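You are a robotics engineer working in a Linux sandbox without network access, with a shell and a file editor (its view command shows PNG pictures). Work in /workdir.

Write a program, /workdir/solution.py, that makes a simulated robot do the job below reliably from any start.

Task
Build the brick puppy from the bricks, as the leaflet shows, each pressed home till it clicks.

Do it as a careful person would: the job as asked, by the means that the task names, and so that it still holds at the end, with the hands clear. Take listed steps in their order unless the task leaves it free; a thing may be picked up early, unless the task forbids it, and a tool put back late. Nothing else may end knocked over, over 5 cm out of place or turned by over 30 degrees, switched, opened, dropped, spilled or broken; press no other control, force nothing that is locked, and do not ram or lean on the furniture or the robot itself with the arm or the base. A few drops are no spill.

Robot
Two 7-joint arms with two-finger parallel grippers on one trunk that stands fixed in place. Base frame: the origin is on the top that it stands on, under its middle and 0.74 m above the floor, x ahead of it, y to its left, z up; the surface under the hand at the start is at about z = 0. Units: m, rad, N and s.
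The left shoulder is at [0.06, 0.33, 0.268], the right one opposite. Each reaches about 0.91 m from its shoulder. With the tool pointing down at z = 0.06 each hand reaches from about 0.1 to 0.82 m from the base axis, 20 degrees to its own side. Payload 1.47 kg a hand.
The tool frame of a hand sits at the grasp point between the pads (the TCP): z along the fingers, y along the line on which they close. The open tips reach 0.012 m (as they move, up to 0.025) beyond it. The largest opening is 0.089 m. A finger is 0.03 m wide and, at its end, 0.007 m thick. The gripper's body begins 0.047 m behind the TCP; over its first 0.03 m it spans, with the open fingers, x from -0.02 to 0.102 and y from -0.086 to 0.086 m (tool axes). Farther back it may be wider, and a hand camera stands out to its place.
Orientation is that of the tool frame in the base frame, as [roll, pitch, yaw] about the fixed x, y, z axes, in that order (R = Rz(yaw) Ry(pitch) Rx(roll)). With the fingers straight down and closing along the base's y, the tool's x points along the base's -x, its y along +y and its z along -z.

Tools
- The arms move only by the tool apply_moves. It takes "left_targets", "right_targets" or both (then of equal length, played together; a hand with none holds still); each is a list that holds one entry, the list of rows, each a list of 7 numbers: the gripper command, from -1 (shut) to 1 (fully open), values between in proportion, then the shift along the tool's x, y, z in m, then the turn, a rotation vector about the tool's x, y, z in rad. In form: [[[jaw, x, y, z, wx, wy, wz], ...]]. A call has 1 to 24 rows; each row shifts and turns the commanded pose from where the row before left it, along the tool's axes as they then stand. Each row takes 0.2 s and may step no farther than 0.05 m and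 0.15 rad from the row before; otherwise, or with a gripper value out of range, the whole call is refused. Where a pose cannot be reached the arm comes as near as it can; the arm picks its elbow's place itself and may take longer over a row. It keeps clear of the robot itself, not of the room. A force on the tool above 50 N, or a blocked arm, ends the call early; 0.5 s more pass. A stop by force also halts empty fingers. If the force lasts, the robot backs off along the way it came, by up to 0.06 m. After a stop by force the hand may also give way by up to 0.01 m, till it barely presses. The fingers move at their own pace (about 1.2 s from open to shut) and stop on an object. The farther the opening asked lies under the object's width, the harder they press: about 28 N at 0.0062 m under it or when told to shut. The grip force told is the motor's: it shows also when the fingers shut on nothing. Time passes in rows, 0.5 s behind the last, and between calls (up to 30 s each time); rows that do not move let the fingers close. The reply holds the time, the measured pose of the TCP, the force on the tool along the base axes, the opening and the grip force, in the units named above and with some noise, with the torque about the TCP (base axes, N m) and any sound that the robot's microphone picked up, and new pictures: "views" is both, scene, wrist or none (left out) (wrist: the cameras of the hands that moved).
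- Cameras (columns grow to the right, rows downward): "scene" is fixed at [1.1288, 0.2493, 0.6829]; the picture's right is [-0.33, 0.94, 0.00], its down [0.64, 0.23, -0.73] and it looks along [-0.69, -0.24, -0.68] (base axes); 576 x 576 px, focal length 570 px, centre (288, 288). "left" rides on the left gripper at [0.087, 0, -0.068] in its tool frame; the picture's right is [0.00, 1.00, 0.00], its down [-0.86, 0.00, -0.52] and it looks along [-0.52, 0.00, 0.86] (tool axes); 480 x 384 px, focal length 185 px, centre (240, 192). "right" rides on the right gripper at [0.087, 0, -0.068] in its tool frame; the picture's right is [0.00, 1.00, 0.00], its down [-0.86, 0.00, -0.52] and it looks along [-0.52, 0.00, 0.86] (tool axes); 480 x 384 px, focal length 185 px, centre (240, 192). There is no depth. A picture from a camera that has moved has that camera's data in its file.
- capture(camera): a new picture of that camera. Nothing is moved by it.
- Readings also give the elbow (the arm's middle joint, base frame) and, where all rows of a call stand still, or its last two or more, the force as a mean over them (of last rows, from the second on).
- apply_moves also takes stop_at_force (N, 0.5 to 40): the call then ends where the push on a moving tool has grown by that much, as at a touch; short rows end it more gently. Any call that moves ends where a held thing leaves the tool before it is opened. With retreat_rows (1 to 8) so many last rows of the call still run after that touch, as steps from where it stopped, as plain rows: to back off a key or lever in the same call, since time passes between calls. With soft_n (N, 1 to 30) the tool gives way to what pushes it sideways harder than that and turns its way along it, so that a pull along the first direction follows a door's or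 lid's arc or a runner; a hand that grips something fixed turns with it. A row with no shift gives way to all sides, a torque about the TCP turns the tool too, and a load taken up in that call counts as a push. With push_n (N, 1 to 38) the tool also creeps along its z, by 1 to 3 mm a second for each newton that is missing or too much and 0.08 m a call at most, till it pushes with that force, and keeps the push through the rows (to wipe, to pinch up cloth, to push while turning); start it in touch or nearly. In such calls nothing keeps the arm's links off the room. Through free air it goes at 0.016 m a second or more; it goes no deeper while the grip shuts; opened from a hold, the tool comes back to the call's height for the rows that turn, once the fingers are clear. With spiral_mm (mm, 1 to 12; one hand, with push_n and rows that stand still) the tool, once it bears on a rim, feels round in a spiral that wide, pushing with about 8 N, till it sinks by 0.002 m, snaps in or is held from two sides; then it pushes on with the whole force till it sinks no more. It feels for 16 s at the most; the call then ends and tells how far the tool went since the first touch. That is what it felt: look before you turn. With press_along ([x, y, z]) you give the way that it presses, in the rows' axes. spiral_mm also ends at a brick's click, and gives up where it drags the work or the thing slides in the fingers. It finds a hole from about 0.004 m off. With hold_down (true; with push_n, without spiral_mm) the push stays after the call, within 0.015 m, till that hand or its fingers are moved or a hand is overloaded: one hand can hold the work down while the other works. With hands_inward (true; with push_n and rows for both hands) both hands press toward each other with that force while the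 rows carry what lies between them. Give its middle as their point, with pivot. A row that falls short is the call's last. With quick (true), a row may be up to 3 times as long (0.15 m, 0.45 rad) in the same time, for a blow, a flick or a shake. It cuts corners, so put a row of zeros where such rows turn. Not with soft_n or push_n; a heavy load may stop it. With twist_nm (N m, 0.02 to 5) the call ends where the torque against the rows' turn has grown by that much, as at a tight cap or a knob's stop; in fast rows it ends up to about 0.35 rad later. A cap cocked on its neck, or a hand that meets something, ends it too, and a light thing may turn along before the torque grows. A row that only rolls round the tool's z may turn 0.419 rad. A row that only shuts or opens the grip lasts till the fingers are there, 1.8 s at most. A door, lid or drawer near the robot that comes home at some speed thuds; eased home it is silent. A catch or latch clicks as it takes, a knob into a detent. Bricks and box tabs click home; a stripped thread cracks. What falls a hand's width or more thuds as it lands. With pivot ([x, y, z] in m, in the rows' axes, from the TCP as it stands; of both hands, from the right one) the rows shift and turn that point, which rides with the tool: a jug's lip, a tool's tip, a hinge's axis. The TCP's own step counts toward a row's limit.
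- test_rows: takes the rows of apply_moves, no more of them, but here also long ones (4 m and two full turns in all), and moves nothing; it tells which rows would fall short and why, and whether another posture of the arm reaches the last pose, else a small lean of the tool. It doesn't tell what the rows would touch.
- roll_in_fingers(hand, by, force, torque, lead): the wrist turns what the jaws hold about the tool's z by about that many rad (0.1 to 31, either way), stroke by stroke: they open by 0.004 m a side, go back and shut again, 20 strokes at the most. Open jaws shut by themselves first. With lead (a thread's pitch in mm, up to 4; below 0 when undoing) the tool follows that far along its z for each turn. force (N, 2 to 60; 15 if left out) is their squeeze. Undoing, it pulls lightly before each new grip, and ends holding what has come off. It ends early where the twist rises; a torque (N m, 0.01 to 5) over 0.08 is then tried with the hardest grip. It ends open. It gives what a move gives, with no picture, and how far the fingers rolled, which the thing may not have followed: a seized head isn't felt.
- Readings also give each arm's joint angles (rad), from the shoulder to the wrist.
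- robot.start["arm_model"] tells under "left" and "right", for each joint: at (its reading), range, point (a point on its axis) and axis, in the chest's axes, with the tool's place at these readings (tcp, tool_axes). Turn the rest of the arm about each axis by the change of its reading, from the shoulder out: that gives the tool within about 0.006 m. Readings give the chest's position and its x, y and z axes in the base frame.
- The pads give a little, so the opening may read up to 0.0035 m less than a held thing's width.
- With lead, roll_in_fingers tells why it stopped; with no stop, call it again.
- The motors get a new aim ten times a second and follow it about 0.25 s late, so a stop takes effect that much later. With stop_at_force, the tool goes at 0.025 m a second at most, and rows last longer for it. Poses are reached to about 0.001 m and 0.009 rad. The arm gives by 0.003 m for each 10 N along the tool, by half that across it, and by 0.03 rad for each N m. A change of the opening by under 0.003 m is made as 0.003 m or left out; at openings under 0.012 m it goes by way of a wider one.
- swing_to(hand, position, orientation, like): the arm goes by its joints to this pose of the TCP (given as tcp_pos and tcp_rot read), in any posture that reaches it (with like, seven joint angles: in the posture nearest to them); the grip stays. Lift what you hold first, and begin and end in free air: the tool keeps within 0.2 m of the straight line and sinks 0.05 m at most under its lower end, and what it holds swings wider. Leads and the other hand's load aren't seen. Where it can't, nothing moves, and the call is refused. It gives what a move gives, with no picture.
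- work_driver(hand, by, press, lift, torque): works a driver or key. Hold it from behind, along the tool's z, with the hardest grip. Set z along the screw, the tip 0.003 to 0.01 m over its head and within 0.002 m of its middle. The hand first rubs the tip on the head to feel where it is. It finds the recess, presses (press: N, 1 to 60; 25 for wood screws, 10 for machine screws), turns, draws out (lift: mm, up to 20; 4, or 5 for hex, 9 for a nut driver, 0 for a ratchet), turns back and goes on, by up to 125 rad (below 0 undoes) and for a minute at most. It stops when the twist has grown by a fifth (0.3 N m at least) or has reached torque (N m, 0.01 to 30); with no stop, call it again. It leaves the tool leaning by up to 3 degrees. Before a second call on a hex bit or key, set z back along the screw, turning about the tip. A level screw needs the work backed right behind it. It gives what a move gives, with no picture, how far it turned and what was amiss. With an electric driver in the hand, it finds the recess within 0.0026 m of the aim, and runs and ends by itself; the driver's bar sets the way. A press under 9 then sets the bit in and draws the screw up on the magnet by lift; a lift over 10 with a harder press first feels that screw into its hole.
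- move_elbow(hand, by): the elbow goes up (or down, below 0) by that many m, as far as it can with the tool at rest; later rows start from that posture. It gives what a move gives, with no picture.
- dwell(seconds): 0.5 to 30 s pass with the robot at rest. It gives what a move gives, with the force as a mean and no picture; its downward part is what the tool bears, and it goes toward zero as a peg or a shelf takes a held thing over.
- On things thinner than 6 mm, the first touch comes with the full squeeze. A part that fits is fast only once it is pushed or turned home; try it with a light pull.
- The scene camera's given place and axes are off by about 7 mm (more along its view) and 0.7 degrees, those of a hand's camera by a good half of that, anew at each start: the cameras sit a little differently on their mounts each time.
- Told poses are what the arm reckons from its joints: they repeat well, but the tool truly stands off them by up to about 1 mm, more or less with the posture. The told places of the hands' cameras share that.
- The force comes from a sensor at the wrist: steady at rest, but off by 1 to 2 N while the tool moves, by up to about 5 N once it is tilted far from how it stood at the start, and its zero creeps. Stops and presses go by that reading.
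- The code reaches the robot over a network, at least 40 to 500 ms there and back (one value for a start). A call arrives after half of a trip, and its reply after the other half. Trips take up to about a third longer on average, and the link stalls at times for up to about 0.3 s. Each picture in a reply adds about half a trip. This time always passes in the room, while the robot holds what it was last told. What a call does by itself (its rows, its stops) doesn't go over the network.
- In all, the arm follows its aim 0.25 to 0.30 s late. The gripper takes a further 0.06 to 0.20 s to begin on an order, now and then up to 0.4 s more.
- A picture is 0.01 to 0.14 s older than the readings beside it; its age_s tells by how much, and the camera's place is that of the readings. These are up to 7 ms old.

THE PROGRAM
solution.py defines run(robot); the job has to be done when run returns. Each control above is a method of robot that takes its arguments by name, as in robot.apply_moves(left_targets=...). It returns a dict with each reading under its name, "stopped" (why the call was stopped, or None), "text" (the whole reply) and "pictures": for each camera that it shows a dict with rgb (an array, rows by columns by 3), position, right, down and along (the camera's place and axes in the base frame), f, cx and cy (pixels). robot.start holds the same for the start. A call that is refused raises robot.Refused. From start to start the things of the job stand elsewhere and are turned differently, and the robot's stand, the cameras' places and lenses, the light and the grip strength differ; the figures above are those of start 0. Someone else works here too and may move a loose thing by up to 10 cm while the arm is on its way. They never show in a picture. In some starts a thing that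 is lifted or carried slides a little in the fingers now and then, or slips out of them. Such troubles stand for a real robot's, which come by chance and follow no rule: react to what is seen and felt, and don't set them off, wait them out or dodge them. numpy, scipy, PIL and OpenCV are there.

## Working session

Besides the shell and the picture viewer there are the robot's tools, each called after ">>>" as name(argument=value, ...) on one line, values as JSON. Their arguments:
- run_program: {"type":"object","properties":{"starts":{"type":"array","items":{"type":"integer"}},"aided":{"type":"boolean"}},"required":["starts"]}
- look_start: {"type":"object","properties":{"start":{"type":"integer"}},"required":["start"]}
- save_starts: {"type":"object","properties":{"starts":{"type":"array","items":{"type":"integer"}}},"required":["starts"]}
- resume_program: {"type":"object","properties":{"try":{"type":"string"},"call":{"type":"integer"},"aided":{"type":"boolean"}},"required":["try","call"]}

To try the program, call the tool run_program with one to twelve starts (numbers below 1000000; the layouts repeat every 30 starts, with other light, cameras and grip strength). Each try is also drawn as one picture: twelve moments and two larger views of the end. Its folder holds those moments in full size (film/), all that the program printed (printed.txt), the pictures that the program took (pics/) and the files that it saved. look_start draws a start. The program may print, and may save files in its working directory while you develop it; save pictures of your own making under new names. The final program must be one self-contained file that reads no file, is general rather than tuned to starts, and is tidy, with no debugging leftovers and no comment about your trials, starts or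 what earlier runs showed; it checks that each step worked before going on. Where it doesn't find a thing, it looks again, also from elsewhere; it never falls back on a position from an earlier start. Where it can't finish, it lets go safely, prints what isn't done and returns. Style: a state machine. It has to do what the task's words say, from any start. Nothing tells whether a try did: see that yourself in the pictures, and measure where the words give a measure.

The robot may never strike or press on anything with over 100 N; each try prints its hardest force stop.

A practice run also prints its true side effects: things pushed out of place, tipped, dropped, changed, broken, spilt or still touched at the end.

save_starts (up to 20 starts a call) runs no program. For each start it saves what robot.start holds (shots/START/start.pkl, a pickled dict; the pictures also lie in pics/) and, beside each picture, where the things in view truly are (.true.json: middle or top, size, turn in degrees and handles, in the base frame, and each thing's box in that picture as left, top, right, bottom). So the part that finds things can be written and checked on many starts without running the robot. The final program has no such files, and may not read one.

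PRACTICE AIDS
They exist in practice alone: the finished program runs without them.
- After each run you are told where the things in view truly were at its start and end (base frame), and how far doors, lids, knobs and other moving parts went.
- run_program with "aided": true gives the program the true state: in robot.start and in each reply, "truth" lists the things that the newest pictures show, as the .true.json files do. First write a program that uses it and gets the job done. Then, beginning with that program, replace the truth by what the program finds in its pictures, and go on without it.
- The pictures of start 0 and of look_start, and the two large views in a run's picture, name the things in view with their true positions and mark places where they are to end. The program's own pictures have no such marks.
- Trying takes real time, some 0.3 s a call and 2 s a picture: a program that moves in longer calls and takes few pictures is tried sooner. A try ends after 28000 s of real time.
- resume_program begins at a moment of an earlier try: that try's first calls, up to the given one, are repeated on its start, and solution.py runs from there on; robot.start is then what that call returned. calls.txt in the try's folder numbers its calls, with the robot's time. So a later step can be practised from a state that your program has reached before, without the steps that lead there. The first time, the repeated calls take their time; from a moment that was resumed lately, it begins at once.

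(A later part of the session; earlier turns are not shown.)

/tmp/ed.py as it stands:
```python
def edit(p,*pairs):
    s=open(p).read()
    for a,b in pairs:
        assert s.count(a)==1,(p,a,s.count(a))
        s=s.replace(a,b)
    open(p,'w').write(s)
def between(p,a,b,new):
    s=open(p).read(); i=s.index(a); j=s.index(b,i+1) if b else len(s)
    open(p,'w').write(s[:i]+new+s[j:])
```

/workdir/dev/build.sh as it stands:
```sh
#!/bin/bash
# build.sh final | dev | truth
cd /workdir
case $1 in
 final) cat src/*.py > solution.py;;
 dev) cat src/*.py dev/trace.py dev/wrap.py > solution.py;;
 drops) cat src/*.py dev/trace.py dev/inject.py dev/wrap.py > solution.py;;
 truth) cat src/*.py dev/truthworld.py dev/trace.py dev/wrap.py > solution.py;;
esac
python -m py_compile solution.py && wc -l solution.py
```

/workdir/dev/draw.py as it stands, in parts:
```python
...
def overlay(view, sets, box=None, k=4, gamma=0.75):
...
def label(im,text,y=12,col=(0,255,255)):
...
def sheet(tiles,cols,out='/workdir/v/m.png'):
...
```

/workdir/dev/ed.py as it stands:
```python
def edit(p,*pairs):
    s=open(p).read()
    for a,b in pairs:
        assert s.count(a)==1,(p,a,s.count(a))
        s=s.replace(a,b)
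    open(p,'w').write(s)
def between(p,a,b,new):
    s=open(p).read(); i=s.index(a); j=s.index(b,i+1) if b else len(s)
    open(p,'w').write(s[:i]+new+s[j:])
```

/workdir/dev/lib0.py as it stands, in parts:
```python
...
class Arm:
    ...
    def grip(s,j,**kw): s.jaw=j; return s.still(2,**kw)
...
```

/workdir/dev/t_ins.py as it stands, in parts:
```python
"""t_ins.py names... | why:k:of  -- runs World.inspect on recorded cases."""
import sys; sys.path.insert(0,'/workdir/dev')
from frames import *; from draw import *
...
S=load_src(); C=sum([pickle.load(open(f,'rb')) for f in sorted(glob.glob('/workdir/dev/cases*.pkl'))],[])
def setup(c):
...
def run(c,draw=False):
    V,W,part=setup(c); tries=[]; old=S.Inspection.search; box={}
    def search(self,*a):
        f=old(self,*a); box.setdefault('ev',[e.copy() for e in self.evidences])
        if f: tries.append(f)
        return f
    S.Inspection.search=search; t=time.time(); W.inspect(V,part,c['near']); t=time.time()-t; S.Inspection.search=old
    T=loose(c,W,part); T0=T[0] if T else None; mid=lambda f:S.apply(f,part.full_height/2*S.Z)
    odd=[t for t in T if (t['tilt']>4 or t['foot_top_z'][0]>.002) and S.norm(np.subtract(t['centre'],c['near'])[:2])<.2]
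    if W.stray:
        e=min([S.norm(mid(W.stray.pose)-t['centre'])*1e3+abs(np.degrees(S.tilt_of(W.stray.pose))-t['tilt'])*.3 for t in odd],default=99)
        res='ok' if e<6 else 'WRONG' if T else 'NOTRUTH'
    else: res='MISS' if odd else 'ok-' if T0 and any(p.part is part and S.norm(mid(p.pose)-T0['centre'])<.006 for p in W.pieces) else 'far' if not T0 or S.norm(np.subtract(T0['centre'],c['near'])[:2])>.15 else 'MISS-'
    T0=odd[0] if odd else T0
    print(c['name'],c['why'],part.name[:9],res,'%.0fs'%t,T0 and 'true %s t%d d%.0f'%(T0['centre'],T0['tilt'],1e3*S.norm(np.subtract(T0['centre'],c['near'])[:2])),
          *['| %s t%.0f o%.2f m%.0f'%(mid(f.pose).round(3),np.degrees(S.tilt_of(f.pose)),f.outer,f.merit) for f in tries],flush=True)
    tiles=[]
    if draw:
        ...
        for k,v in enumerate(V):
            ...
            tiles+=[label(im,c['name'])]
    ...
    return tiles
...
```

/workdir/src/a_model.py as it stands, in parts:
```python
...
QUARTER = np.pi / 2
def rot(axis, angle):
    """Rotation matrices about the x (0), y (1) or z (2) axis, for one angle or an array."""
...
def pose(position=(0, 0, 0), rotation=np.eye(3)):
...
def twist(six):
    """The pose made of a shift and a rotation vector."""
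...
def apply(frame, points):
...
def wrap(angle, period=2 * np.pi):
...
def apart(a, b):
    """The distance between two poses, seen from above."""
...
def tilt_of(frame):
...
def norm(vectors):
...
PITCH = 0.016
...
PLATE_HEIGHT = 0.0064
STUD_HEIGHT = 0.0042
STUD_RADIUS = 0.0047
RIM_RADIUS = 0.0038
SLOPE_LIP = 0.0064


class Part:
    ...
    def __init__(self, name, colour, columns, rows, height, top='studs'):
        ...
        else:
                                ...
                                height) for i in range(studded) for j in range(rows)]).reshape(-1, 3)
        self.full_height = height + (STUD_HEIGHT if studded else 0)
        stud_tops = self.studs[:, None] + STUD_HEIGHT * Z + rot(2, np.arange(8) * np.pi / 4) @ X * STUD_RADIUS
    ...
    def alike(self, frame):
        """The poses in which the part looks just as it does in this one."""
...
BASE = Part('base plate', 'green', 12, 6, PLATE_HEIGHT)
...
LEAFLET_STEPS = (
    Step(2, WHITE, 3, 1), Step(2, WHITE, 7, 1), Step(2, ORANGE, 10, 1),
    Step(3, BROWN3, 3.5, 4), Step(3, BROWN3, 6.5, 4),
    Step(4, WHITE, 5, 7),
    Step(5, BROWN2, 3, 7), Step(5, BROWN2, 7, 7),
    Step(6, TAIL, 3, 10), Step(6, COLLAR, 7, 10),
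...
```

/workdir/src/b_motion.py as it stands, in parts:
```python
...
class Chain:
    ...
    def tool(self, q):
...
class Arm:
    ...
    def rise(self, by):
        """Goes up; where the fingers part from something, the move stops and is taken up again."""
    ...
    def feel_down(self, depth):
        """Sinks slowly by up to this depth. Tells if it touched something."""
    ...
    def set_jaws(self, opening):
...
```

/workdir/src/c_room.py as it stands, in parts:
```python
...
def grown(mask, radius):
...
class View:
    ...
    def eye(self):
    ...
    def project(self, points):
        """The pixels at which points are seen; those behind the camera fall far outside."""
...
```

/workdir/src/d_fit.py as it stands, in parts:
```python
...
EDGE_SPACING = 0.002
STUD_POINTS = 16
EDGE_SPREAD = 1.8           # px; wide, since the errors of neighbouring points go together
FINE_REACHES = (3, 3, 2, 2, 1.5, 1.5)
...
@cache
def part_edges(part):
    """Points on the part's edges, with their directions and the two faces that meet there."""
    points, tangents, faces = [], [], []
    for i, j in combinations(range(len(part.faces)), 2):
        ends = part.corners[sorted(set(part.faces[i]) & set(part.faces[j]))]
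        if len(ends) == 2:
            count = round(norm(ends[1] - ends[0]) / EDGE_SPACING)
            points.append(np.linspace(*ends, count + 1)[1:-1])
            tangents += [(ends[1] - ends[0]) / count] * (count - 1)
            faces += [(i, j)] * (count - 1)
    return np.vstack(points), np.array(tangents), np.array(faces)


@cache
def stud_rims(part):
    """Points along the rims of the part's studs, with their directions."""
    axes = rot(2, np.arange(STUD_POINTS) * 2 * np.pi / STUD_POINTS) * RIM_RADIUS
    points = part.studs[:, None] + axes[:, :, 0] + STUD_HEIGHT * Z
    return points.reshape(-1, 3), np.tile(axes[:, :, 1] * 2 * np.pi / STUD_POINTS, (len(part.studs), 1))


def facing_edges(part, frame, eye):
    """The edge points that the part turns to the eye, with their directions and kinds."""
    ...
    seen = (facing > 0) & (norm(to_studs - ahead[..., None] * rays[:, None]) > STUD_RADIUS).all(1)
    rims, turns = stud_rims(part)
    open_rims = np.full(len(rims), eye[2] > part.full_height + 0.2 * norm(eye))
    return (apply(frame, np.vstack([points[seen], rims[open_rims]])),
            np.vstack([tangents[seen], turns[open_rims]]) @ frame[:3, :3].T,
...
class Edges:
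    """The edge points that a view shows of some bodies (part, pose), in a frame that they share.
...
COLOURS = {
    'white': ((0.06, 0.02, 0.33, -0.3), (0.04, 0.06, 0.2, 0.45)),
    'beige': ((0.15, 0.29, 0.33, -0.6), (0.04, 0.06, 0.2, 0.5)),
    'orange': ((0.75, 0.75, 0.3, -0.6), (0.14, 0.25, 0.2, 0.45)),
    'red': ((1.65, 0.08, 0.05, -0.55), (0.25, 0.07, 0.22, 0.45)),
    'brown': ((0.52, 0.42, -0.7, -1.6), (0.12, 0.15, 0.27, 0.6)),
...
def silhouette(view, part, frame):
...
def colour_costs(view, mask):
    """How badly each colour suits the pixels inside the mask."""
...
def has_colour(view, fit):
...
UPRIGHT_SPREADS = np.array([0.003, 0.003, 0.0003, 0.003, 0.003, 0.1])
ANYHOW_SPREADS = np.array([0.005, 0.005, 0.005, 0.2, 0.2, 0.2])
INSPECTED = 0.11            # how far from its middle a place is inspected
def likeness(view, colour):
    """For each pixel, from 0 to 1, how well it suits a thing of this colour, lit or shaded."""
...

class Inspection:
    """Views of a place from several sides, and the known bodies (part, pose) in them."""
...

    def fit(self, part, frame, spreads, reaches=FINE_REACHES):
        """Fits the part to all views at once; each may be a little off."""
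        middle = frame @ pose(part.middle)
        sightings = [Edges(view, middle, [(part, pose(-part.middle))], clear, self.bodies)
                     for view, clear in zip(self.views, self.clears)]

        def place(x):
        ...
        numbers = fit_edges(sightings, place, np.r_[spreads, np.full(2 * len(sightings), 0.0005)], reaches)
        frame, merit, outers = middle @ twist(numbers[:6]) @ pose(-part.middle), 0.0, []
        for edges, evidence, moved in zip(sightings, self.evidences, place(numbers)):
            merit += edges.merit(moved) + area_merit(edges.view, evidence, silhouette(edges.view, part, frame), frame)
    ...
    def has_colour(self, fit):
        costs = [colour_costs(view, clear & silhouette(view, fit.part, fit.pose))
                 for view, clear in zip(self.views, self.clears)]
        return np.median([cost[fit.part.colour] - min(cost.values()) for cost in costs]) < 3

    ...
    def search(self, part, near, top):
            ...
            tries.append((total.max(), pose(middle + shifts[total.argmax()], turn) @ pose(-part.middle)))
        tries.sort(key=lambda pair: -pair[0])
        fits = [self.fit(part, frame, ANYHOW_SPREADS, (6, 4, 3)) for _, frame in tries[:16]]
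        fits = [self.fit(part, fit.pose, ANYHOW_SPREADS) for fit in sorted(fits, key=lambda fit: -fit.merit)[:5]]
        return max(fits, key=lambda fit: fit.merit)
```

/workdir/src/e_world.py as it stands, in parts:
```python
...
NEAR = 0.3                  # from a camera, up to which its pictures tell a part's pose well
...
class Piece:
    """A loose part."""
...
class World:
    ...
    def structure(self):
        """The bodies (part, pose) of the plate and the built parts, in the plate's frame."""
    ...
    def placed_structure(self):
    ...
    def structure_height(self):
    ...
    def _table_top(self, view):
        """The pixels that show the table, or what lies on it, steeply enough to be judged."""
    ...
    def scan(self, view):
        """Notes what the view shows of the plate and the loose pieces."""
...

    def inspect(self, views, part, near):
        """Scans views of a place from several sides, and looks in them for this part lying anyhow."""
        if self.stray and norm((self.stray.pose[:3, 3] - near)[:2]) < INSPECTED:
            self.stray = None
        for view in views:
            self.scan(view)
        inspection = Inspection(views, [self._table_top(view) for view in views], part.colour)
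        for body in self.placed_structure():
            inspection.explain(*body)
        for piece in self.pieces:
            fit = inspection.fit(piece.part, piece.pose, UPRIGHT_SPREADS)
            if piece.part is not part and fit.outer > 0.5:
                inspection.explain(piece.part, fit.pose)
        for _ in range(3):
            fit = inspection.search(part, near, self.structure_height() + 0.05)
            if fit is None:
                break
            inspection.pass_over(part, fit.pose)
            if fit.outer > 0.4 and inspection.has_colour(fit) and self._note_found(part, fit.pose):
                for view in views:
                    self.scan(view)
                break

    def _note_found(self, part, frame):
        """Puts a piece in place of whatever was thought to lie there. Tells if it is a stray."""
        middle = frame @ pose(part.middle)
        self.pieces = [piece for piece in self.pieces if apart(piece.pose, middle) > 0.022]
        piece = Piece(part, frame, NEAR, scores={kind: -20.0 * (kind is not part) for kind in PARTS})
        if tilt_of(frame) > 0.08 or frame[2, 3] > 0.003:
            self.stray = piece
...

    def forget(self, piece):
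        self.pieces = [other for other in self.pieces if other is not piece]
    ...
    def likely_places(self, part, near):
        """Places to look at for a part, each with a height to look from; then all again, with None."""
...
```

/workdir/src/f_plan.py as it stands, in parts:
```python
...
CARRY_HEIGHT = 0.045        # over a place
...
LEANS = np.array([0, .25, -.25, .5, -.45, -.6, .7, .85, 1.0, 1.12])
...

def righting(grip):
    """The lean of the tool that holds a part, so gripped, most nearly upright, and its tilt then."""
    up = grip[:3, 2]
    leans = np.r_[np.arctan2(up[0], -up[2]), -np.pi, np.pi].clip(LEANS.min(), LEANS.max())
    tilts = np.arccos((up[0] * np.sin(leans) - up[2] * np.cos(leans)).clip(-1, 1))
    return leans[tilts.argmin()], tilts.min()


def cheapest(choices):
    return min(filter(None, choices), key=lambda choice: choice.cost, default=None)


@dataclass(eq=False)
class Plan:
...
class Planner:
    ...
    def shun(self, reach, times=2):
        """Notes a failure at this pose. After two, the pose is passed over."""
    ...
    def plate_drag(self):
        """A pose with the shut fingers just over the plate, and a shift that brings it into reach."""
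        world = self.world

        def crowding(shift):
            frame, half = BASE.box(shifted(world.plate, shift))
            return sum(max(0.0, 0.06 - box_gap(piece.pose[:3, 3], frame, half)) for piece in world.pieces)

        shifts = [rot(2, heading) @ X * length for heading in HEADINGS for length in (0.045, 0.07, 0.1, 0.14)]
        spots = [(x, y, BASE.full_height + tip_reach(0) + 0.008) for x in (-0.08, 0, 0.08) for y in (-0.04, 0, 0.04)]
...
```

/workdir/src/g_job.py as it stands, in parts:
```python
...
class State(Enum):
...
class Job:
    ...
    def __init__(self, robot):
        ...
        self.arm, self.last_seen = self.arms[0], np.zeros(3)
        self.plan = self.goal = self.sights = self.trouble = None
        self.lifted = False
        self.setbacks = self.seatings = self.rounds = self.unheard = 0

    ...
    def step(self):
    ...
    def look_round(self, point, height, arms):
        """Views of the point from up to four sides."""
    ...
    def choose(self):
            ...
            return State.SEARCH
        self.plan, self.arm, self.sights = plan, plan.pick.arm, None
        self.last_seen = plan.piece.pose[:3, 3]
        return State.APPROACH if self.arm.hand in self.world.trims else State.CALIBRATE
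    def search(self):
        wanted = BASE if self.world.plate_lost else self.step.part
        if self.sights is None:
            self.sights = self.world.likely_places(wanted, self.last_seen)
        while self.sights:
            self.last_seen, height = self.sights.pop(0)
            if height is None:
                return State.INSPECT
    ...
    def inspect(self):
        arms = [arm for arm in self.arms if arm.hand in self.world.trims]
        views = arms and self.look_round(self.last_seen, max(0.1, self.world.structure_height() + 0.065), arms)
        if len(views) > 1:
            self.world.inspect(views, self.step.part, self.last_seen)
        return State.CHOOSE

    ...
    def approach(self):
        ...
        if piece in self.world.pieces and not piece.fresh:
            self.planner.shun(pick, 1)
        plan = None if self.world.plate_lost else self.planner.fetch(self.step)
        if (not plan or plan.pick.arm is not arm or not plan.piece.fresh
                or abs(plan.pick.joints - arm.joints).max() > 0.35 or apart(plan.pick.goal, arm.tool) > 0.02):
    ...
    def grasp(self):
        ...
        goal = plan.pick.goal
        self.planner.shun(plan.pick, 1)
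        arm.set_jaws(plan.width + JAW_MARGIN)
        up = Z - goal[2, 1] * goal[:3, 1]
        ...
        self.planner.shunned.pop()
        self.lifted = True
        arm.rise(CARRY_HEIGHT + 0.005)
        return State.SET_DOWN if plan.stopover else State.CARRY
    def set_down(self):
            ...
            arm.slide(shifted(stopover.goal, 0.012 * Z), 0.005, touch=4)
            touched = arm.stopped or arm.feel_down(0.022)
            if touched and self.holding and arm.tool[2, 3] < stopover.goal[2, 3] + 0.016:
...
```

```bash
cd /workdir && export OMP_NUM_THREADS=1 && cat > dev/t_under.py <<'E'
import sys; sys.path.insert(0,'/workdir/dev')
from t_ins import *
seen=set(); tiles=[]
for c in C:
    part=S.LEAFLET_STEPS[c['n']].part
    for t in c['truth']:
        if t.get('tilt',0)>170 and getattr(S,NAMES.get(t['name'],'X'),None) is part and (c['name'][:2],part) not in seen and S.norm(np.subtract(t['centre'],c['near'])[:2])<.06:
            seen.add((c['name'][:2],part)); V,W,_=setup(c); print(c['name'],part.name,t['centre'])
            for v in V[:2]:
                x,y=np.clip(v.project(np.array(t['centre'])).astype(int),35,(445,349)); tiles.append(label(overlay(v,[],(x-35,y-35,x+35,y+35),3),c['name']))
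sheet(tiles[:24],6)
E
timeout 300 python dev/t_under.py
```

```text
74#499 brown 2x3 brick [0.39, -0.46, 0.012]
79#573 white 2x2 brick [0.39, 0.109, 0.012]
79#1488 black 2x4 brick [0.464, 0.363, 0.012]
79#2087 brown tile [0.329, 0.41, 0.003]
80#1049 red 2x2 plate [0.329, 0.034, 0.005]
80#2142 brown tile [0.292, 0.013, 0.003]
```

View /workdir/v/m.png

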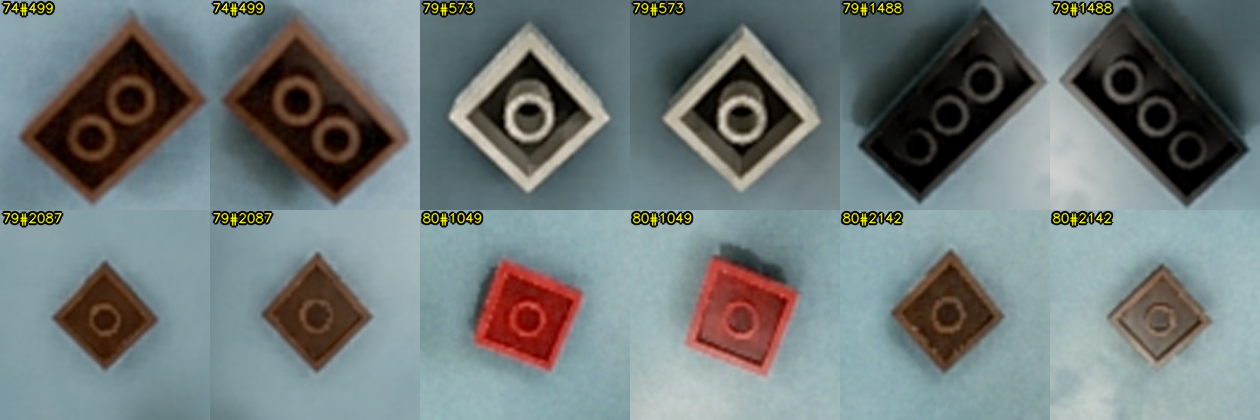

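```bash
cd /workdir && export OMP_NUM_THREADS=1 && cp -r src /tmp/src_bak2 && python - <<'E'
import sys; sys.path.insert(0,'dev')
from ed import *
edit('src/a_model.py',
("RIM_RADIUS = 0.0038\n","RIM_RADIUS = 0.0038\nTUBE_RADIUS = 0.0055\n"),
("        self.full_height =","        self.tubes = np.outer(np.arange(1, columns) - columns / 2, PITCH * X)\n        self.full_height ="))
between('src/d_fit.py','@cache\ndef stud_rims','def facing_edges','''@cache
def part_rims(part):
    """Points along the rims of the part's studs and of the tubes under it, with their directions."""
    axes = rot(2, np.arange(RIM_POINTS) * 2 * np.pi / RIM_POINTS)
    rings = [(stud + STUD_HEIGHT * Z, RIM_RADIUS) for stud in part.studs] + [(tube, TUBE_RADIUS) for tube in part.tubes]
    return (np.vstack([middle + radius * axes[:, :, 0] for middle, radius in rings]),
            np.vstack([radius * axes[:, :, 1] for _, radius in rings]) * 2 * np.pi / RIM_POINTS)


''')
edit('src/d_fit.py',("STUD_POINTS = 16","RIM_POINTS = 16"),
("""    rims, turns = stud_rims(part)
    open_rims = np.full(len(rims), eye[2] > part.full_height + 0.2 * norm(eye))
""","""    rims, turns = part_rims(part)
    open_rims = np.where(rims[:, 2] > 0, eye[2] - part.full_height, -eye[2]) > 0.2 * norm(eye)
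"""))
between('src/d_fit.py','class Inspection:','    def fit(self, part, frame, spreads','''def resting_cost(part, frame):
    """Grows where the part would be sunk in the table, or float between it and the plate's top."""
    low = apply(frame, part.hull)[:, 2].min()
    return np.interp(low, (-0.006, 0, PLATE_HEIGHT / 2, PLATE_HEIGHT), (300, 0, 100, 0))


class Inspection:
    """Views of a place from several sides, searched for a part of some colour.

    tops: the pixels of each view that show the table top; structure: the built bodies (part, pose).
    """

    def __init__(self, views, tops, colour, structure):
        self.views, self.bodies, self.evidences = views, list(structure), []
        colours = {colour} | {part.colour for part, _ in structure[1:]}
        for view, top in zip(views, tops):
            likenesses = {name: likeness(view, name) for name in colours}
            evidence = np.where(view.green, -1, np.minimum(view.foreign, likenesses[colour]))
            for part, frame in sorted(structure[1:], key=lambda body: (body[1][2, 3], -apart(body[1], view.pose))):
                evidence = np.where(grown(silhouette(view, part, frame), 1),
                                    (likenesses[colour] - likenesses[part.colour]).clip(0), evidence)
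            self.evidences.append(top * evidence)

    def pass_over(self, part, frame):
        """What is seen of this body no longer speaks for or against the part looked for."""
        for view, evidence in zip(self.views, self.evidences):
            evidence[grown(silhouette(view, part, frame), 1)] = 0

    def explain(self, part, frame):
        self.bodies.append((part, frame))
        self.pass_over(part, frame)

''')
edit('src/d_fit.py',
("""        sightings = [Edges(view, middle, [(part, pose(-part.middle))], clear, self.bodies)
                     for view, clear in zip(self.views, self.clears)]
""","""        sightings = [Edges(view, middle, [(part, pose(-part.middle))], view.clear, self.bodies) for view in self.views]
"""),
("""        frame, merit, outers = middle @ twist(numbers[:6]) @ pose(-part.middle), 0.0, []
""","""        frame = middle @ twist(numbers[:6]) @ pose(-part.middle)
        merit, outers = -resting_cost(part, frame), []
"""),
("""        costs = [colour_costs(view, clear & silhouette(view, fit.part, fit.pose))
                 for view, clear in zip(self.views, self.clears)]
""","""        costs = [colour_costs(view, view.clear & silhouette(view, fit.part, fit.pose)) for view in self.views]
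"""))
between('src/e_world.py','    def inspect(self','    def forget(','''    def inspect(self, views, part, near):
        """Scans views of a place from several sides, and looks in them for this part lying anyhow."""
        if self.stray and apart(self.stray.pose, pose(near)) < INSPECTED:
            self.stray = None
        for view in views:
            self.scan(view)
        inspection = Inspection(views, [self._table_top(view) for view in views], part.colour, self.placed_structure())
        uprights = {piece: inspection.fit(piece.part, piece.pose, UPRIGHT_SPREADS)
                    for piece in self.pieces if apart(piece.pose, pose(near)) < 2 * INSPECTED}
        for piece, fit in uprights.items():
            if piece.part is not part and fit.outer > 0.5:
                inspection.explain(piece.part, fit.pose)
            elif fit.outer < 0.3 and apart(piece.pose, pose(near)) < INSPECTED / 2:
                self.forget(piece)
        for _ in range(3):
            fit = inspection.search(part, near, self.structure_height() + 0.05)
            if fit is None:
                break
            inspection.pass_over(part, fit.pose)
            rivals = [piece for piece in uprights if apart(piece.pose, fit.pose @ pose(part.middle)) < 0.022]
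            if fit.outer > 0.45 and inspection.has_colour(fit) and not any(
                    piece.doubt < NEAR and uprights[piece].merit > 0.97 * fit.merit for piece in rivals):
                self.stray = Piece(part, fit.pose)
                self.pieces = [piece for piece in self.pieces if piece not in rivals]
                for view in views:
                    self.scan(view)
                break

''')
edit('dev/t_ins.py',("        f=old(self,*a); box","        f=old(self,*a)\n        if f: f.riv=[(g.part.name[:9],round(g.merit),round(float(g.outer),2)) for g in ups if S.apart(g.pose,f.pose@S.pose(part.middle))<.022]\n        box"),
("    def search(self,*a):","    ups=[]; oldfit=S.Inspection.fit\n    def fit(self,p,fr,sp,*a):\n        f=oldfit(self,p,fr,sp,*a)\n        if sp is S.UPRIGHT_SPREADS: ups.append(f)\n        return f\n    S.Inspection.fit=fit\n    def search(self,*a):"),
("S.Inspection.search=old","S.Inspection.search=old; S.Inspection.fit=oldfit"),
("o%.2f m%.0f'%(mid(f.pose).round(3),np.degrees(S.tilt_of(f.pose)),f.outer,f.merit)","o%.2f m%.0f %s'%(mid(f.pose).round(3),np.degrees(S.tilt_of(f.pose)),f.outer,f.merit,f.riv or '')"),
("        res='ok' if e<6 else","        res='ok' if e<6 else 'UPR' if S.tilt_of(W.stray.pose)<.1 and any(S.norm(mid(W.stray.pose)-t['centre'])<.003 and t['tilt']<4 for t in T) else"))
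E
(timeout 500 python dev/t_ins.py 75#137 82#1036 76#789 77#536 82#1758 74#1034 > /tmp/o1 &  timeout 500 python - <<'E' > /tmp/o2
import sys; sys.path.insert(0,'/workdir/dev')
from t_ins import *
for n in '79#1556 79#1667 79#2087 80#2142 80#1172 79#1248'.split():
    for c in C:
        if c['name']==n: run(c)
E
wait); cat /tmp/o1 /tmp/o2
```

```text
75#137 drop white 2x2 ok- 18s true [0.505, -0.334, 0.012] t0 d127 | [ 0.506 -0.333  0.012] t1 o0.72 m865 [('white 2x2', 872, 0.7)] | [ 0.279 -0.363  0.022] t131 o0.17 m43 [('white slo', 493, 0.47)]
82#1036 down black 2x4 ok- 16s true [0.241, -0.008, 0.012] t0 d0 | [ 0.241 -0.008  0.005] t179 o0.74 m530 [('black 2x4', 1231, 0.72)]
76#789 drop brown 2x2 ok 12s true [0.493, -0.24, 0.016] t90 d88 | [ 0.493 -0.24   0.016] t90 o0.71 m431 
77#536 drop brown 2x2 ok 12s true [0.282, -0.44, 0.08] t0 d4 | [ 0.282 -0.441  0.079] t1 o0.66 m993 
82#1758 drop beige slo WRONG 24s true [0.347, -0.164, 0.125] t0 d1 | [ 0.347 -0.163  0.125] t43 o0.45 m764 
74#1034 drop red 2x2 p ok 10s true [0.399, -0.256, 0.074] t1 d4 | [ 0.399 -0.256  0.073] t3 o0.72 m980 
79#1556 down black 2x4 ok 17s true [0.438, 0.41, 0.012] t180 d67 | [0.438 0.41  0.011] t179 o0.65 m1197 [('black 2x4', 880, 0.59)]
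79#1667 down black 2x4 ok 17s true [0.57, 0.331, 0.012] t180 d68 | [0.569 0.332 0.011] t179 o0.69 m1388 [('black 2x4', 1025, 0.62)]
79#2087 down brown til MISS 8s true [0.329, 0.41, 0.003] t180 d16 | [0.328 0.409 0.002] t176 o0.77 m541 [('brown til', 545, 0.76)]
80#2142 down brown til MISS 9s true [0.292, 0.013, 0.003] t180 d28 | [0.292 0.012 0.001] t179 o0.81 m553 [('brown til', 541, 0.79)]
80#1172 down red 2x2 p NOTRUTH 15s None | [0.33  0.02  0.006] t177 o0.83 m660 [('red 2x2 p', 369, 0.52)]
79#1248 drop black 2x4 ok 17s true [0.42, 0.237, 0.106] t0 d11 | [0.419 0.238 0.105] t1 o0.71 m2072 
```

```bash
cd /workdir && export OMP_NUM_THREADS=1 && python - <<'E'
import sys; sys.path.insert(0,'dev')
from ed import *
edit('src/a_model.py',("TUBE_RADIUS = 0.0055\n","TUBE_RADIUS = 0.0055\nWALL = 0.003\nUNDERSIDE = 2               # its number among a part's faces\n"))
between('src/d_fit.py','@cache\ndef part_edges','@cache\ndef part_rims','''@cache
def part_edges(part):
    """Points on the part's edges, with their directions and the two faces that meet there."""
    edges = [(part.corners[sorted(set(a) & set(b))], (i, j))
             for (i, a), (j, b) in combinations(enumerate(part.faces), 2)]
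    hollow = part.corners[part.faces[UNDERSIDE]]
    hollow = hollow - WALL * np.sign(hollow)
    edges += [(ends, (UNDERSIDE, UNDERSIDE)) for ends in zip(hollow, np.roll(hollow, 1, axis=0))]
    points, tangents, faces = [], [], []
    for ends, pair in edges:
        if len(ends) == 2:
            count = round(norm(ends[1] - ends[0]) / EDGE_SPACING)
            points.append(np.linspace(*ends, count + 1)[1:-1])
            tangents += [(ends[1] - ends[0]) / count] * (count - 1)
            faces += [pair] * (count - 1)
    return np.vstack(points), np.array(tangents), np.array(faces)


''')
edit('src/d_fit.py',
("    return np.interp(low, (-0.006, 0, PLATE_HEIGHT / 2, PLATE_HEIGHT), (300, 0, 100, 0))","    return np.interp(low, (-0.006, -0.0015, 0.0015, 0.0035, 0.0055), (300, 0, 0, 100, 0))"),
("""        tries.sort(key=lambda pair: -pair[0])
        fits = [self.fit(part, frame, ANYHOW_SPREADS, (6, 4, 3)) for _, frame in tries[:16]]
""","""        starts = []
        for _, frame in sorted(tries, key=lambda pair: -pair[0])[:200]:
            if len(starts) < 20 and all(np.trace(start[:3, :3].T @ twin[:3, :3]) < 2.8
                                        for twin in part.alike(frame) for start in starts):
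                starts.append(frame)
        fits = [self.fit(part, frame, ANYHOW_SPREADS, (8, 6, 4, 3)) for frame in starts]
"""))
edit('src/e_world.py',
("""            if fit.outer > 0.45 and inspection.has_colour(fit) and not any(
                    piece.doubt < NEAR and uprights[piece].merit > 0.97 * fit.merit for piece in rivals):
""","""            standing = tilt_of(fit.pose) < 0.1 and fit.pose[2, 3] < 0.004
            known = any(piece.doubt < NEAR and (uprights[piece].merit > fit.merit or (standing and piece.part is part))
                        for piece in rivals)
            if not known and fit.outer > 0.45 and inspection.has_colour(fit):
"""))
E
cat > dev/t_ins2.py <<'E'
import sys; sys.path.insert(0,'/workdir/dev')
from t_ins import *
for n in sys.argv[1:]:
    for c in C:
        if c['name']==n: run(c)
E
(timeout 500 python dev/t_ins2.py 75#137 82#1036 82#1758 77#536 > /tmp/o1 &  timeout 500 python dev/t_ins2.py 79#1556 79#2087 80#2142 80#1172 > /tmp/o2; wait); cat /tmp/o1 /tmp/o2
```

```text
75#137 drop white 2x2 ok- 22s true [0.505, -0.334, 0.012] t0 d127 | [ 0.506 -0.333  0.012] t1 o0.71 m886 [('white 2x2', 873, 0.7)] | [ 0.277 -0.361  0.016] t102 o0.22 m114 [('white slo', 494, 0.47)]
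82#1036 down black 2x4 ok- 19s true [0.241, -0.008, 0.012] t0 d0 | [ 0.241 -0.008  0.01 ] t1 o0.75 m1237 [('black 2x4', 1238, 0.72)]
82#1758 drop beige slo ok 35s true [0.347, -0.164, 0.125] t0 d1 | [ 0.346 -0.164  0.125] t1 o0.81 m1192 
77#536 drop brown 2x2 ok 16s true [0.282, -0.44, 0.08] t0 d4 | [ 0.282 -0.441  0.079] t1 o0.66 m995 
79#1556 down black 2x4 ok 22s true [0.438, 0.41, 0.012] t180 d67 | [0.437 0.41  0.011] t180 o0.64 m1709 [('black 2x4', 883, 0.59)]
79#2087 down brown til ok 12s true [0.329, 0.41, 0.003] t180 d16 | [0.328 0.409 0.003] t178 o0.80 m700 [('brown til', 547, 0.76)]
80#2142 down brown til ok 12s true [0.292, 0.013, 0.003] t180 d28 | [0.292 0.012 0.002] t179 o0.81 m792 [('brown til', 544, 0.79)]
80#1172 down red 2x2 p NOTRUTH 17s None | [0.33  0.02  0.005] t177 o0.81 m904 [('red 2x2 p', 372, 0.52)]
```

```bash
cd /workdir && export OMP_NUM_THREADS=1 && (timeout 2400 python dev/t_ins.py drop,grasp:0:2 > /tmp/b0 2>&1 &) ; (timeout 2400 python dev/t_ins.py drop,grasp:1:2 > /tmp/b1 2>&1 &) ; sleep 20; python - <<'E'
import sys; sys.path.insert(0,'dev')
from ed import *
between('src/f_plan.py','def righting(grip):','def cheapest','''def righting(grip):
    """The lean of the tool that sets a part, so gripped, on its feet, or else flat on a side.

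    Gives with it how far that leaves the part from standing, with any miss of the lean counted thrice.
    """
    up = grip[:3, 2]
    wanted = wrap(np.arctan2(up[0], -up[2]) + QUARTER * np.array([0, 1, -1]))
    leans = wanted.clip(LEANS.min(), LEANS.max())
    tilts = np.arccos((up[0] * np.sin(wanted) - up[2] * np.cos(wanted)).clip(-1, 1)) + 3 * abs(leans - wanted)
    return leans[tilts.argmin()], tilts.min()


''')
edit('src/g_job.py',
("        self.plan = self.goal = self.sights = self.trouble = None\n        self.lifted = False\n","        self.plan = self.goal = self.trouble = None\n        self.lifted, self.sights = False, {}\n"),
("        self.plan, self.arm, self.sights = plan, plan.pick.arm, None\n","        self.plan, self.arm = plan, plan.pick.arm\n"),
("""        if self.sights is None:
            self.sights = self.world.likely_places(wanted, self.last_seen)
        while self.sights:
            self.last_seen, height = self.sights.pop(0)
""","""        sights = self.sights.setdefault(wanted, self.world.likely_places(wanted, self.last_seen))
        while sights:
            self.last_seen, height = sights.pop(0)
"""),
("""        arms = [arm for arm in self.arms if arm.hand in self.world.trims]
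        views = arms and self.look_round(self.last_seen, max(0.1, self.world.structure_height() + 0.065), arms)
        if len(views) > 1:
            self.world.inspect(views, self.step.part, self.last_seen)
""","""        world = self.world
        arms = [arm for arm in self.arms if arm.hand in world.trims]
        over_plate = arms and apart(world.plate, pose(self.last_seen)) < 0.14
        views = arms and self.look_round(self.last_seen, max(0.1, over_plate * world.structure_height() + 0.065), arms)
        if len(views) > 1:
            world.inspect(views, self.step.part, self.last_seen)
"""),
("""            self.planner.shun(pick, 1)
        plan = None if""","""            self.planner.shun(pick, 1)
            return State.INSPECT
        plan = None if"""),
("        self.lifted = True\n        arm.rise(CARRY_HEIGHT + 0.005)","        self.lifted, self.sights = True, {}\n        arm.rise(CARRY_HEIGHT + 0.005)"),
("arm.feel_down(0.022)","arm.feel_down(arm.tool[2, 3] - 0.018)"),
)
E
grep -n "over_plate" src/g_job.py; cat dev/mock.py | head -120
```

```text
173:        over_plate = arms and apart(world.plate, pose(self.last_seen)) < 0.14
174:        views = arms and self.look_round(self.last_seen, max(0.1, over_plate * world.structure_height() + 0.065), arms)
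"""A kinematic stand-in for the robot, to exercise the planner and the state machine."""
from data import *
import time
S=load_src()
notes=[]
S.note=lambda *a: notes.append(' '.join(map(str,a))); S._time=time
import traceback; S._traceback=traceback
exec(open('/workdir/dev/trace.py').read(),S.__dict__); S._BIAS=False
TABLES=pickle.load(open('/workdir/dev/tables.pkl','rb'))
R=S.Rotation
class Mock:
    class Refused(Exception): pass
    def __init__(s,i):
        s.start=shot(i%40 if i<40 else i%30); s.count=0; s.swings=0; s.path=0
        s.ch={h:S.Chain(h,s.start['arm_model'][h]['range']) for h in ('left','right')}
        s.q={h:np.array(s.start[h+'_joint angles']) for h in s.ch}; s.w={h:0.0888 for h in s.ch}; s.held={h:None for h in s.ch}
        s.things=[[getattr(S,NAMES[t['name']]),S.flat(*t['centre'][:2],np.radians(t['yaw']))] for t in layout(i) if t['name'] in NAMES]; s.heard=''; s.qlog=[]
        f,h,L=TABLES[i%30]; rng=np.random.default_rng(i); plate=[t for t in s.things if t[0] is S.BASE][0]
        if i>=40: s.things=[plate]
        for part in S.PARTS:
            while sum(t[0] is part for t in s.things)<sum(st.part is part for st in S.LEAFLET_STEPS):
                p=np.r_[rng.uniform(-0.06,0.86),rng.uniform(-0.7,0.74),0]; d=[S.norm(p[:2]-(0.06,y)) for y in (.33,-.33)]
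                if (abs(S.apply(S.inverse(f),p)[:2])<(0.65,0.39)).all() and 0.11<min(d)<0.85 and S.norm(p)>0.095 and S.leaflet_gap(p,L)>0.04 and S.apply(S.inverse(L),p)[1]<0 and S.box_gap(p,*S.BASE.box(plate[1]))>0.04 and all(S.norm(p-t[1][:3,3])>0.06 for t in s.things) and S.norm(p-plate[1][:3,3])<0.5 and (p[0]>0.05 or S.norm(p)>0.15):
                    s.things.append([part,S.flat(p[0],p[1],rng.uniform(-3.14,3.14))])
    def ik(s,h,T):
        q=s.q[h].copy()
        for _ in range(6):
            F=s.ch[h].tool(q); e=np.r_[T[:3,3]-F[:3,3],F[:3,:3]@S.turn_between(F,T)]
            if np.linalg.norm(e)<1e-5: break
            J=[]
            for k in range(7):
                G=s.ch[h].tool(q+1e-5*np.eye(7)[k]); J.append(np.r_[G[:3,3]-F[:3,3],F[:3,:3]@S.turn_between(F,G)]/1e-5)
            J=np.array(J).T; q=q+J.T@np.linalg.solve(J@J.T+1e-6*np.eye(6),e)
            q=q.clip(*s.ch[h].limits.T)
        s.q[h]=q
    def reply(s,stopped=None):
        r={'stopped':stopped,'text':s.heard,'pictures':{'left':1,'right':1}}; s.heard=''; s.count+=1
        for h in s.ch:
            T=s.ch[h].tool(s.q[h])
            if s.held[h]: s.held[h][0][1]=T@s.held[h][1]
            r.update({h+'_tcp_pos':T[:3,3],h+'_tcp_rot':R.from_matrix(T[:3,:3]).as_euler('xyz'),h+'_joint angles':s.q[h],h+'_ft_force':[0,0,0],h+'_grip_width':s.w[h]})
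        return r
    def move_elbow(s,hand,by): return s.reply()
    def swing_to(s,hand,position,orientation,like):
        s.swings+=1; s.q[hand]=np.array(like); return s.reply()
    def apply_moves(s,views,stop_at_force=None,push_n=None,soft_n=None,**kw):
        h=list(kw)[0].split('_')[0]; rows=np.array(kw[h+'_targets'][0]); T=s.ch[h].tool(s.q[h])
        assert len(rows)<=24 and S.norm(rows[:,1:4]).max()<=0.05 and S.norm(rows[:,4:]).max()<=0.15, rows
        want=(rows[0,0]+1)/2*0.0888
        if s.held[h]:
            if want>s.w[h]:
                t=s.held[h][0]; s.held[h]=None; s.w[h]=want
                if S.box_gap(t[1][:3,3]*[1,1,0],*S.BASE.box([f for p,f in s.things if p is S.BASE][0]))>0.01: t[1]=S.flat(*t[1][:2,3],S.yaw_of(t[1]))
        elif want==0:
            tip=S.apply(T,(0,0,0.02)); t=min(s.things[1:] if s.things[0][0] is S.BASE else [t for t in s.things if t[0] is not S.BASE],key=lambda t:S.norm(t[1][:3,3]-tip))
            if S.norm(t[1][:3,3]-tip)<0.03: s.held[h]=(t,S.inverse(T)@t[1]); s.w[h]=np.ptp(S.apply(t[1],t[0].corners)@T[:3,1])
            else: s.w[h]=0
        else: s.w[h]=want
        if not stop_at_force and len(rows)==3 and 0.0029<rows[:,3].sum()<0.0031 and sys._getframe(4).f_code.co_name=='press':
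            s.heard='heard: click'
        if sys._getframe(4).f_code.co_name=='drag_plate' and S.norm(rows[0,1:3])>0.002:
            for t in s.things:
                if t[0] is S.BASE or t[1][2,3]>0.004: t[1]=S.shifted(t[1],T[:3,:3]@rows[:,1:4].sum(0))
            print('drag',T[:3,:3]@rows[:,1:4].sum(0))
        for k,row in enumerate(rows):
            T=T@S.twist(row[1:])
            if stop_at_force==3 and k==6: s.ik(h,T); return s.reply('stopped')
        s.ik(h,T); return s.reply()
class MockWorld(S.World):
    def look(self,arm):
        m=arm.robot; v=type('V',(),{})(); arm.picture(); v.tool=arm.tool; m.pics=getattr(m,'pics',0)+1
        v.truth=[(p,f.copy(),{'tilt':0}) for p,f in m.things]; return v
    def survey(self,views):
        f,h,L=TABLES[self.arms[0].robot.layout]; r=self.room
        back=f[:2,1]@f[:2,3]+h[1]; h=np.array([0.7,0.44]); r.table=(f,h); r.leaflet=L
        r.walls=[(f[:2,1],back-0.005),(f[:2,0],f[:2,0]@f[:2,3]+0.82),(-f[:2,0],-f[:2,0]@f[:2,3]+0.82)]
        self.scan(views[0]); return True
    def scan(self,view):
        self.find_plate(view); self.pieces=[S.Piece(p,S.shifted(f,-f[2,3]*S.Z),.1,True,{p:0}) for p,f,t in view.truth if p is not S.BASE and f[2,3]<0.004]
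    def find_plate(self,view,hiders=()):
        f=[f for p,f,t in view.truth if p is S.BASE][0]; self.plate,self.plate_doubt=f,.1; return f
    def inspect(self,views,part,near): self.scan(views[0])
    def calibrate(self,hand,views): self.trims[hand]=np.eye(4); return True
    def gripped(self,view,piece,frame): return S.inverse(view.tool)@self.held(view,piece.part,S.inverse(view.tool)@frame)
    def held(self,view,part,grip):
        g=view.tool@grip; near=[f for p,f,t in view.truth if p is part and S.norm(f[:3,3]-g[:3,3])<.02]
        return min(part.alike(near[0]),key=lambda f:S.norm(S.turn_between(f,g))) if near else None
    def confirm(self,view,step): self.built.append(step); return True
S.World=MockWorld
if __name__=='__main__':
    for i in map(int,sys.argv[1:]):
        notes.clear(); m=Mock(i); m.layout=i%30; t=time.time()
        job=S.Job(m); job.run()
        st=[n for n in notes if n.startswith('STATE')]
        print(i,'built',len(job.world.built),'calls',m.count,'swings',m.swings,'pics',m.pics,'cal',list(job.world.trims),'approaches',sum('APPROACH' in n for n in st),[n.split(' cpu')[0][12:]+n[-5:] for n in st if 'RELAY' in n],'%.0f s'%(time.time()-t),flush=True)
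        open(f'/tmp/mock{i}.txt','w').write('\n'.join(notes))
```

```bash
cd /workdir && python - <<'E'
import sys; sys.path.insert(0,'dev')
from ed import *
edit('src/g_job.py',("        self.lifted, self.sights = True, {}\n","        self.lifted = True\n"),
("        self.planner.shun(plan.pick, 1)\n        arm.set_jaws(plan.width","        self.sights.clear()\n        self.planner.shun(plan.pick, 1)\n        arm.set_jaws(plan.width"))
E
sleep 560; cat /tmp/b0 /tmp/b1 | awk '{print $5}' | sort | uniq -c
```

```text
      1 MISS
      1 WRONG
     33 ok
     19 ok-
      1 p
```

```bash
sleep 420; cat /tmp/b0 /tmp/b1 | wc -l; cat /tmp/b0 /tmp/b1 | grep -v " ok" | cut -c1-260
```

```text
90
77#316 drop brown 2x3 WRONG 25s true [0.346, -0.438, 0.042] t0 d1 | [ 0.346 -0.438  0.037] t180 o0.68 m925 
78#703 drop white slo MISS 4s true [0.431, 0.006, 0.015] t126 d141
79#1009 drop red 2x2 p MISS 5s true [0.251, 0.366, 0.029] t0 d3
79#1248 drop black 2x4 MISS 23s true [0.42, 0.237, 0.106] t0 d11 | [0.42  0.237 0.107] t5 o0.35 m1211 
80#1811 drop beige slo MISS 30s true [0.431, 0.154, 0.006] t140 d152 | [0.425 0.148 0.02 ] t56 o0.35 m311 [('beige slo', 421, 0.44)]
```

```bash
cd /workdir && export OMP_NUM_THREADS=1 && timeout 500 python dev/t_ins.py 77#316 79#1009 79#1248 80#1811 | cut -c1-200
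```

```text
77#316 drop brown 2x3 WRONG 26s true [0.346, -0.438, 0.042] t0 d1 | [ 0.346 -0.438  0.037] t180 o0.68 m925 
79#1009 drop red 2x2 p MISS 6s true [0.251, 0.366, 0.029] t0 d3
79#1248 drop black 2x4 MISS 20s true [0.42, 0.237, 0.106] t0 d11 | [0.42  0.237 0.107] t5 o0.35 m1211 
80#1811 drop beige slo MISS 27s true [0.431, 0.154, 0.006] t140 d152 | [0.425 0.148 0.02 ] t56 o0.35 m311 [('beige slo', 421, 0.44)]
```

View /workdir/v/m.png

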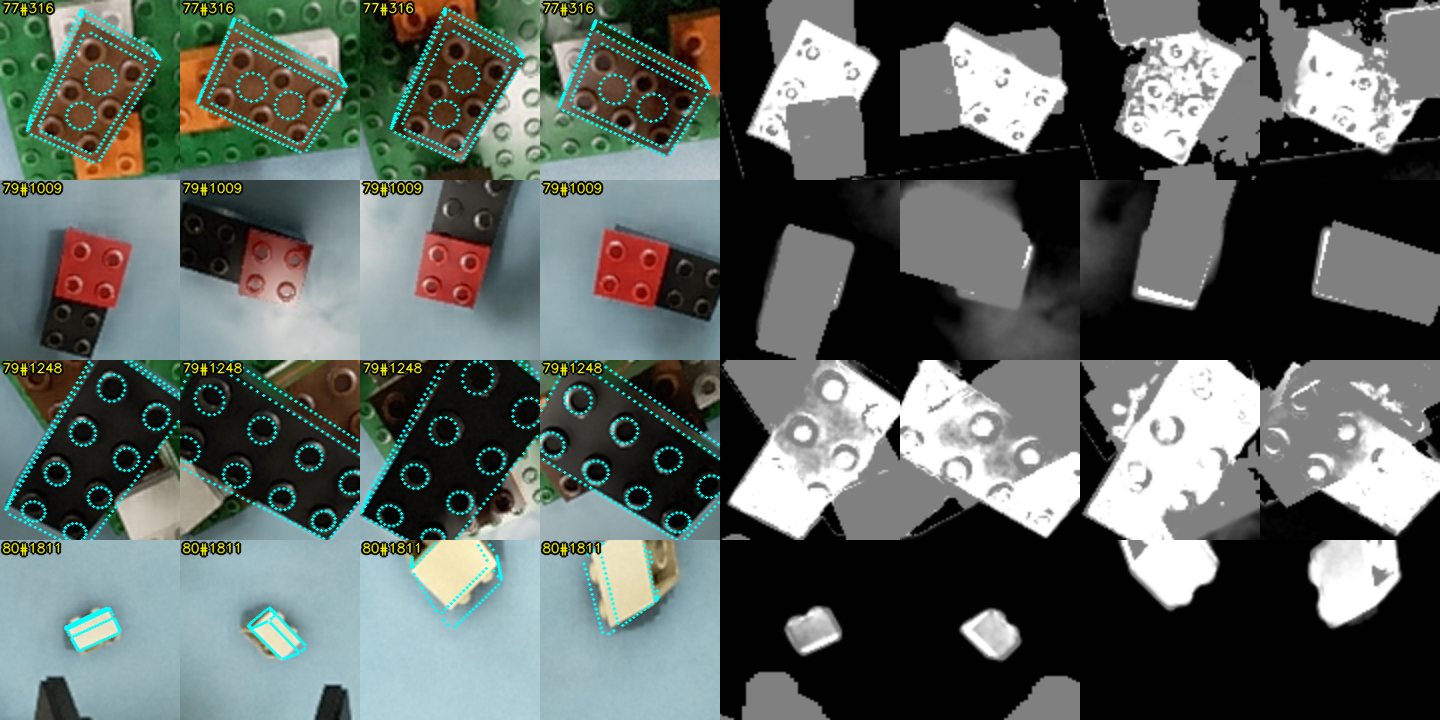

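```bash
cd /workdir && export OMP_NUM_THREADS=1 && python - <<'E'
import sys; sys.path.insert(0,'dev')
from ed import *
between('src/d_fit.py','class Inspection:','    def fit(self, part, frame, spreads','''class Inspection:
    """Views of a place from several sides, searched for a part of some colour.

    tops: the pixels of each view that show the table top, or what lies on it.
    """

    def __init__(self, views, tops, colour):
        self.views, self.colour, self.bodies = views, colour, []
        self.likenesses = [{name: top * likeness(view, name) for name in COLOURS} for view, top in zip(views, tops)]
        self.evidences = [top * np.where(view.green, -1, np.minimum(view.foreign, likenesses[colour]))
                          for view, top, likenesses in zip(views, tops, self.likenesses)]

    def pass_over(self, part, frame):
        """Where this body is seen, only a colour other than its own speaks for the part looked for."""
        for view, evidence, likenesses in zip(self.views, self.evidences, self.likenesses):
            mask = grown(silhouette(view, part, frame), 1)
            evidence[mask] = (likenesses[self.colour] - likenesses[part.colour])[mask].clip(0)

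    def explain(self, part, frame):
        """Adds a known body; the lower ones come first."""
        self.bodies.append((part, frame))
        if part is not BASE:
            self.pass_over(part, frame)

''')
edit('src/d_fit.py',
("""        fits = [self.fit(part, frame, ANYHOW_SPREADS, (8, 6, 4, 3)) for frame in starts]
        fits = [self.fit(part, fit.pose, ANYHOW_SPREADS) for fit in sorted(fits, key=lambda fit: -fit.merit)[:5]]
        return max(fits, key=lambda fit: fit.merit)""","""        fits = sorted((self.fit(part, frame, ANYHOW_SPREADS, (8, 6, 4, 3)) for frame in starts),
                      key=lambda fit: -fit.merit)
        flipped = [fits[0].pose @ pose(part.middle, rot(axis, np.pi)) @ pose(-part.middle) for axis in range(3)]
        return max((self.fit(part, frame, ANYHOW_SPREADS, (8, 6, 4) + FINE_REACHES)
                    for frame in [fit.pose for fit in fits[:5]] + flipped), key=lambda fit: fit.merit)"""))
edit('src/e_world.py',("""part.colour, self.placed_structure())
""","""part.colour)
        for body in self.placed_structure():
            inspection.explain(*body)
"""))
E
(timeout 500 python dev/t_ins2.py 77#316 79#1009 82#1758 77#536 > /tmp/o1 &  timeout 500 python dev/t_ins2.py 79#1248 80#1811 74#1034 75#137 > /tmp/o2; wait); cat /tmp/o1 /tmp/o2 | cut -c1-220
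```

```text
77#316 drop brown 2x3 ok 24s true [0.346, -0.438, 0.042] t0 d1 | [ 0.346 -0.439  0.041] t1 o0.67 m1515 
79#1009 drop red 2x2 p ok 16s true [0.251, 0.366, 0.029] t0 d3 | [0.25  0.366 0.028] t3 o0.79 m880 [('brown 2x4', 684, 0.53)]
82#1758 drop beige slo ok 29s true [0.347, -0.164, 0.125] t0 d1 | [ 0.346 -0.164  0.125] t1 o0.81 m1195 
77#536 drop brown 2x2 ok 17s true [0.282, -0.44, 0.08] t0 d4 | [ 0.282 -0.441  0.079] t1 o0.66 m959 
79#1248 drop black 2x4 ok 19s true [0.42, 0.237, 0.106] t0 d11 | [0.419 0.238 0.105] t1 o0.73 m2019 
80#1811 drop beige slo MISS 30s true [0.431, 0.154, 0.006] t140 d152 | [0.424 0.148 0.02 ] t54 o0.35 m309 [('beige slo', 421, 0.44)]
74#1034 drop red 2x2 p ok 16s true [0.399, -0.256, 0.074] t1 d4 | [ 0.399 -0.256  0.073] t3 o0.73 m984 
75#137 drop white 2x2 ok- 20s true [0.505, -0.334, 0.012] t0 d127 | [ 0.506 -0.333  0.012] t1 o0.71 m887 [('white 2x2', 873, 0.7)] | [ 0.277 -0.361  0.016] t102 o0.24 m118 [('white slo', 494, 0.47)]
```

```bash
cd /workdir && export OMP_NUM_THREADS=1 && (timeout 550 python dev/mock.py 0 21 44 2>&1 | cut -c1-250 > /tmp/o1 & timeout 550 python dev/mock.py 27 47 5 2>&1 | cut -c1-250 > /tmp/o2; wait); cat /tmp/o1 /tmp/o2; bash dev/build.sh dev
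```

```text
presses 11111111111111
The puppy is built.
0 built 14 calls 376 swings 93 pics 91 cal ['left', 'right'] approaches 15 ['11 black 2x4 brick-0.60'] 8 s
drag [ 0.   -0.14  0.  ]
presses 22222222222222
The puppy is built.
21 built 14 calls 389 swings 98 pics 95 cal ['right', 'left'] approaches 15 ['5 white 2x2 brick 0.25'] 12 s
presses 33333333333333
The puppy is built.
44 built 14 calls 373 swings 83 pics 92 cal ['right'] approaches 16 ['1 white 2x2 brick-0.45', '5 white 2x2 brick-0.60'] 11 s
drag [ 0.07 -0.   -0.  ]
presses 11111111111111
The puppy is built.
27 built 14 calls 416 swings 111 pics 100 cal ['right', 'left'] approaches 16 ['4 brown 2x3 brick-0.45', '8 white slope-0.60'] 13 s
presses 22222222222222
The puppy is built.
47 built 14 calls 380 swings 89 pics 92 cal ['right', 'left'] approaches 16 ['4 brown 2x3 brick-0.45', '7 brown 2x2 brick-0.45'] 10 s
presses 33333333333333
The puppy is built.
5 built 14 calls 403 swings 94 pics 101 cal ['left', 'right'] approaches 17 ['4 brown 2x3 brick-0.60', '5 white 2x2 brick-0.60', '11 black 2x4 brick-0.25'] 12 s
2393 solution.py
```

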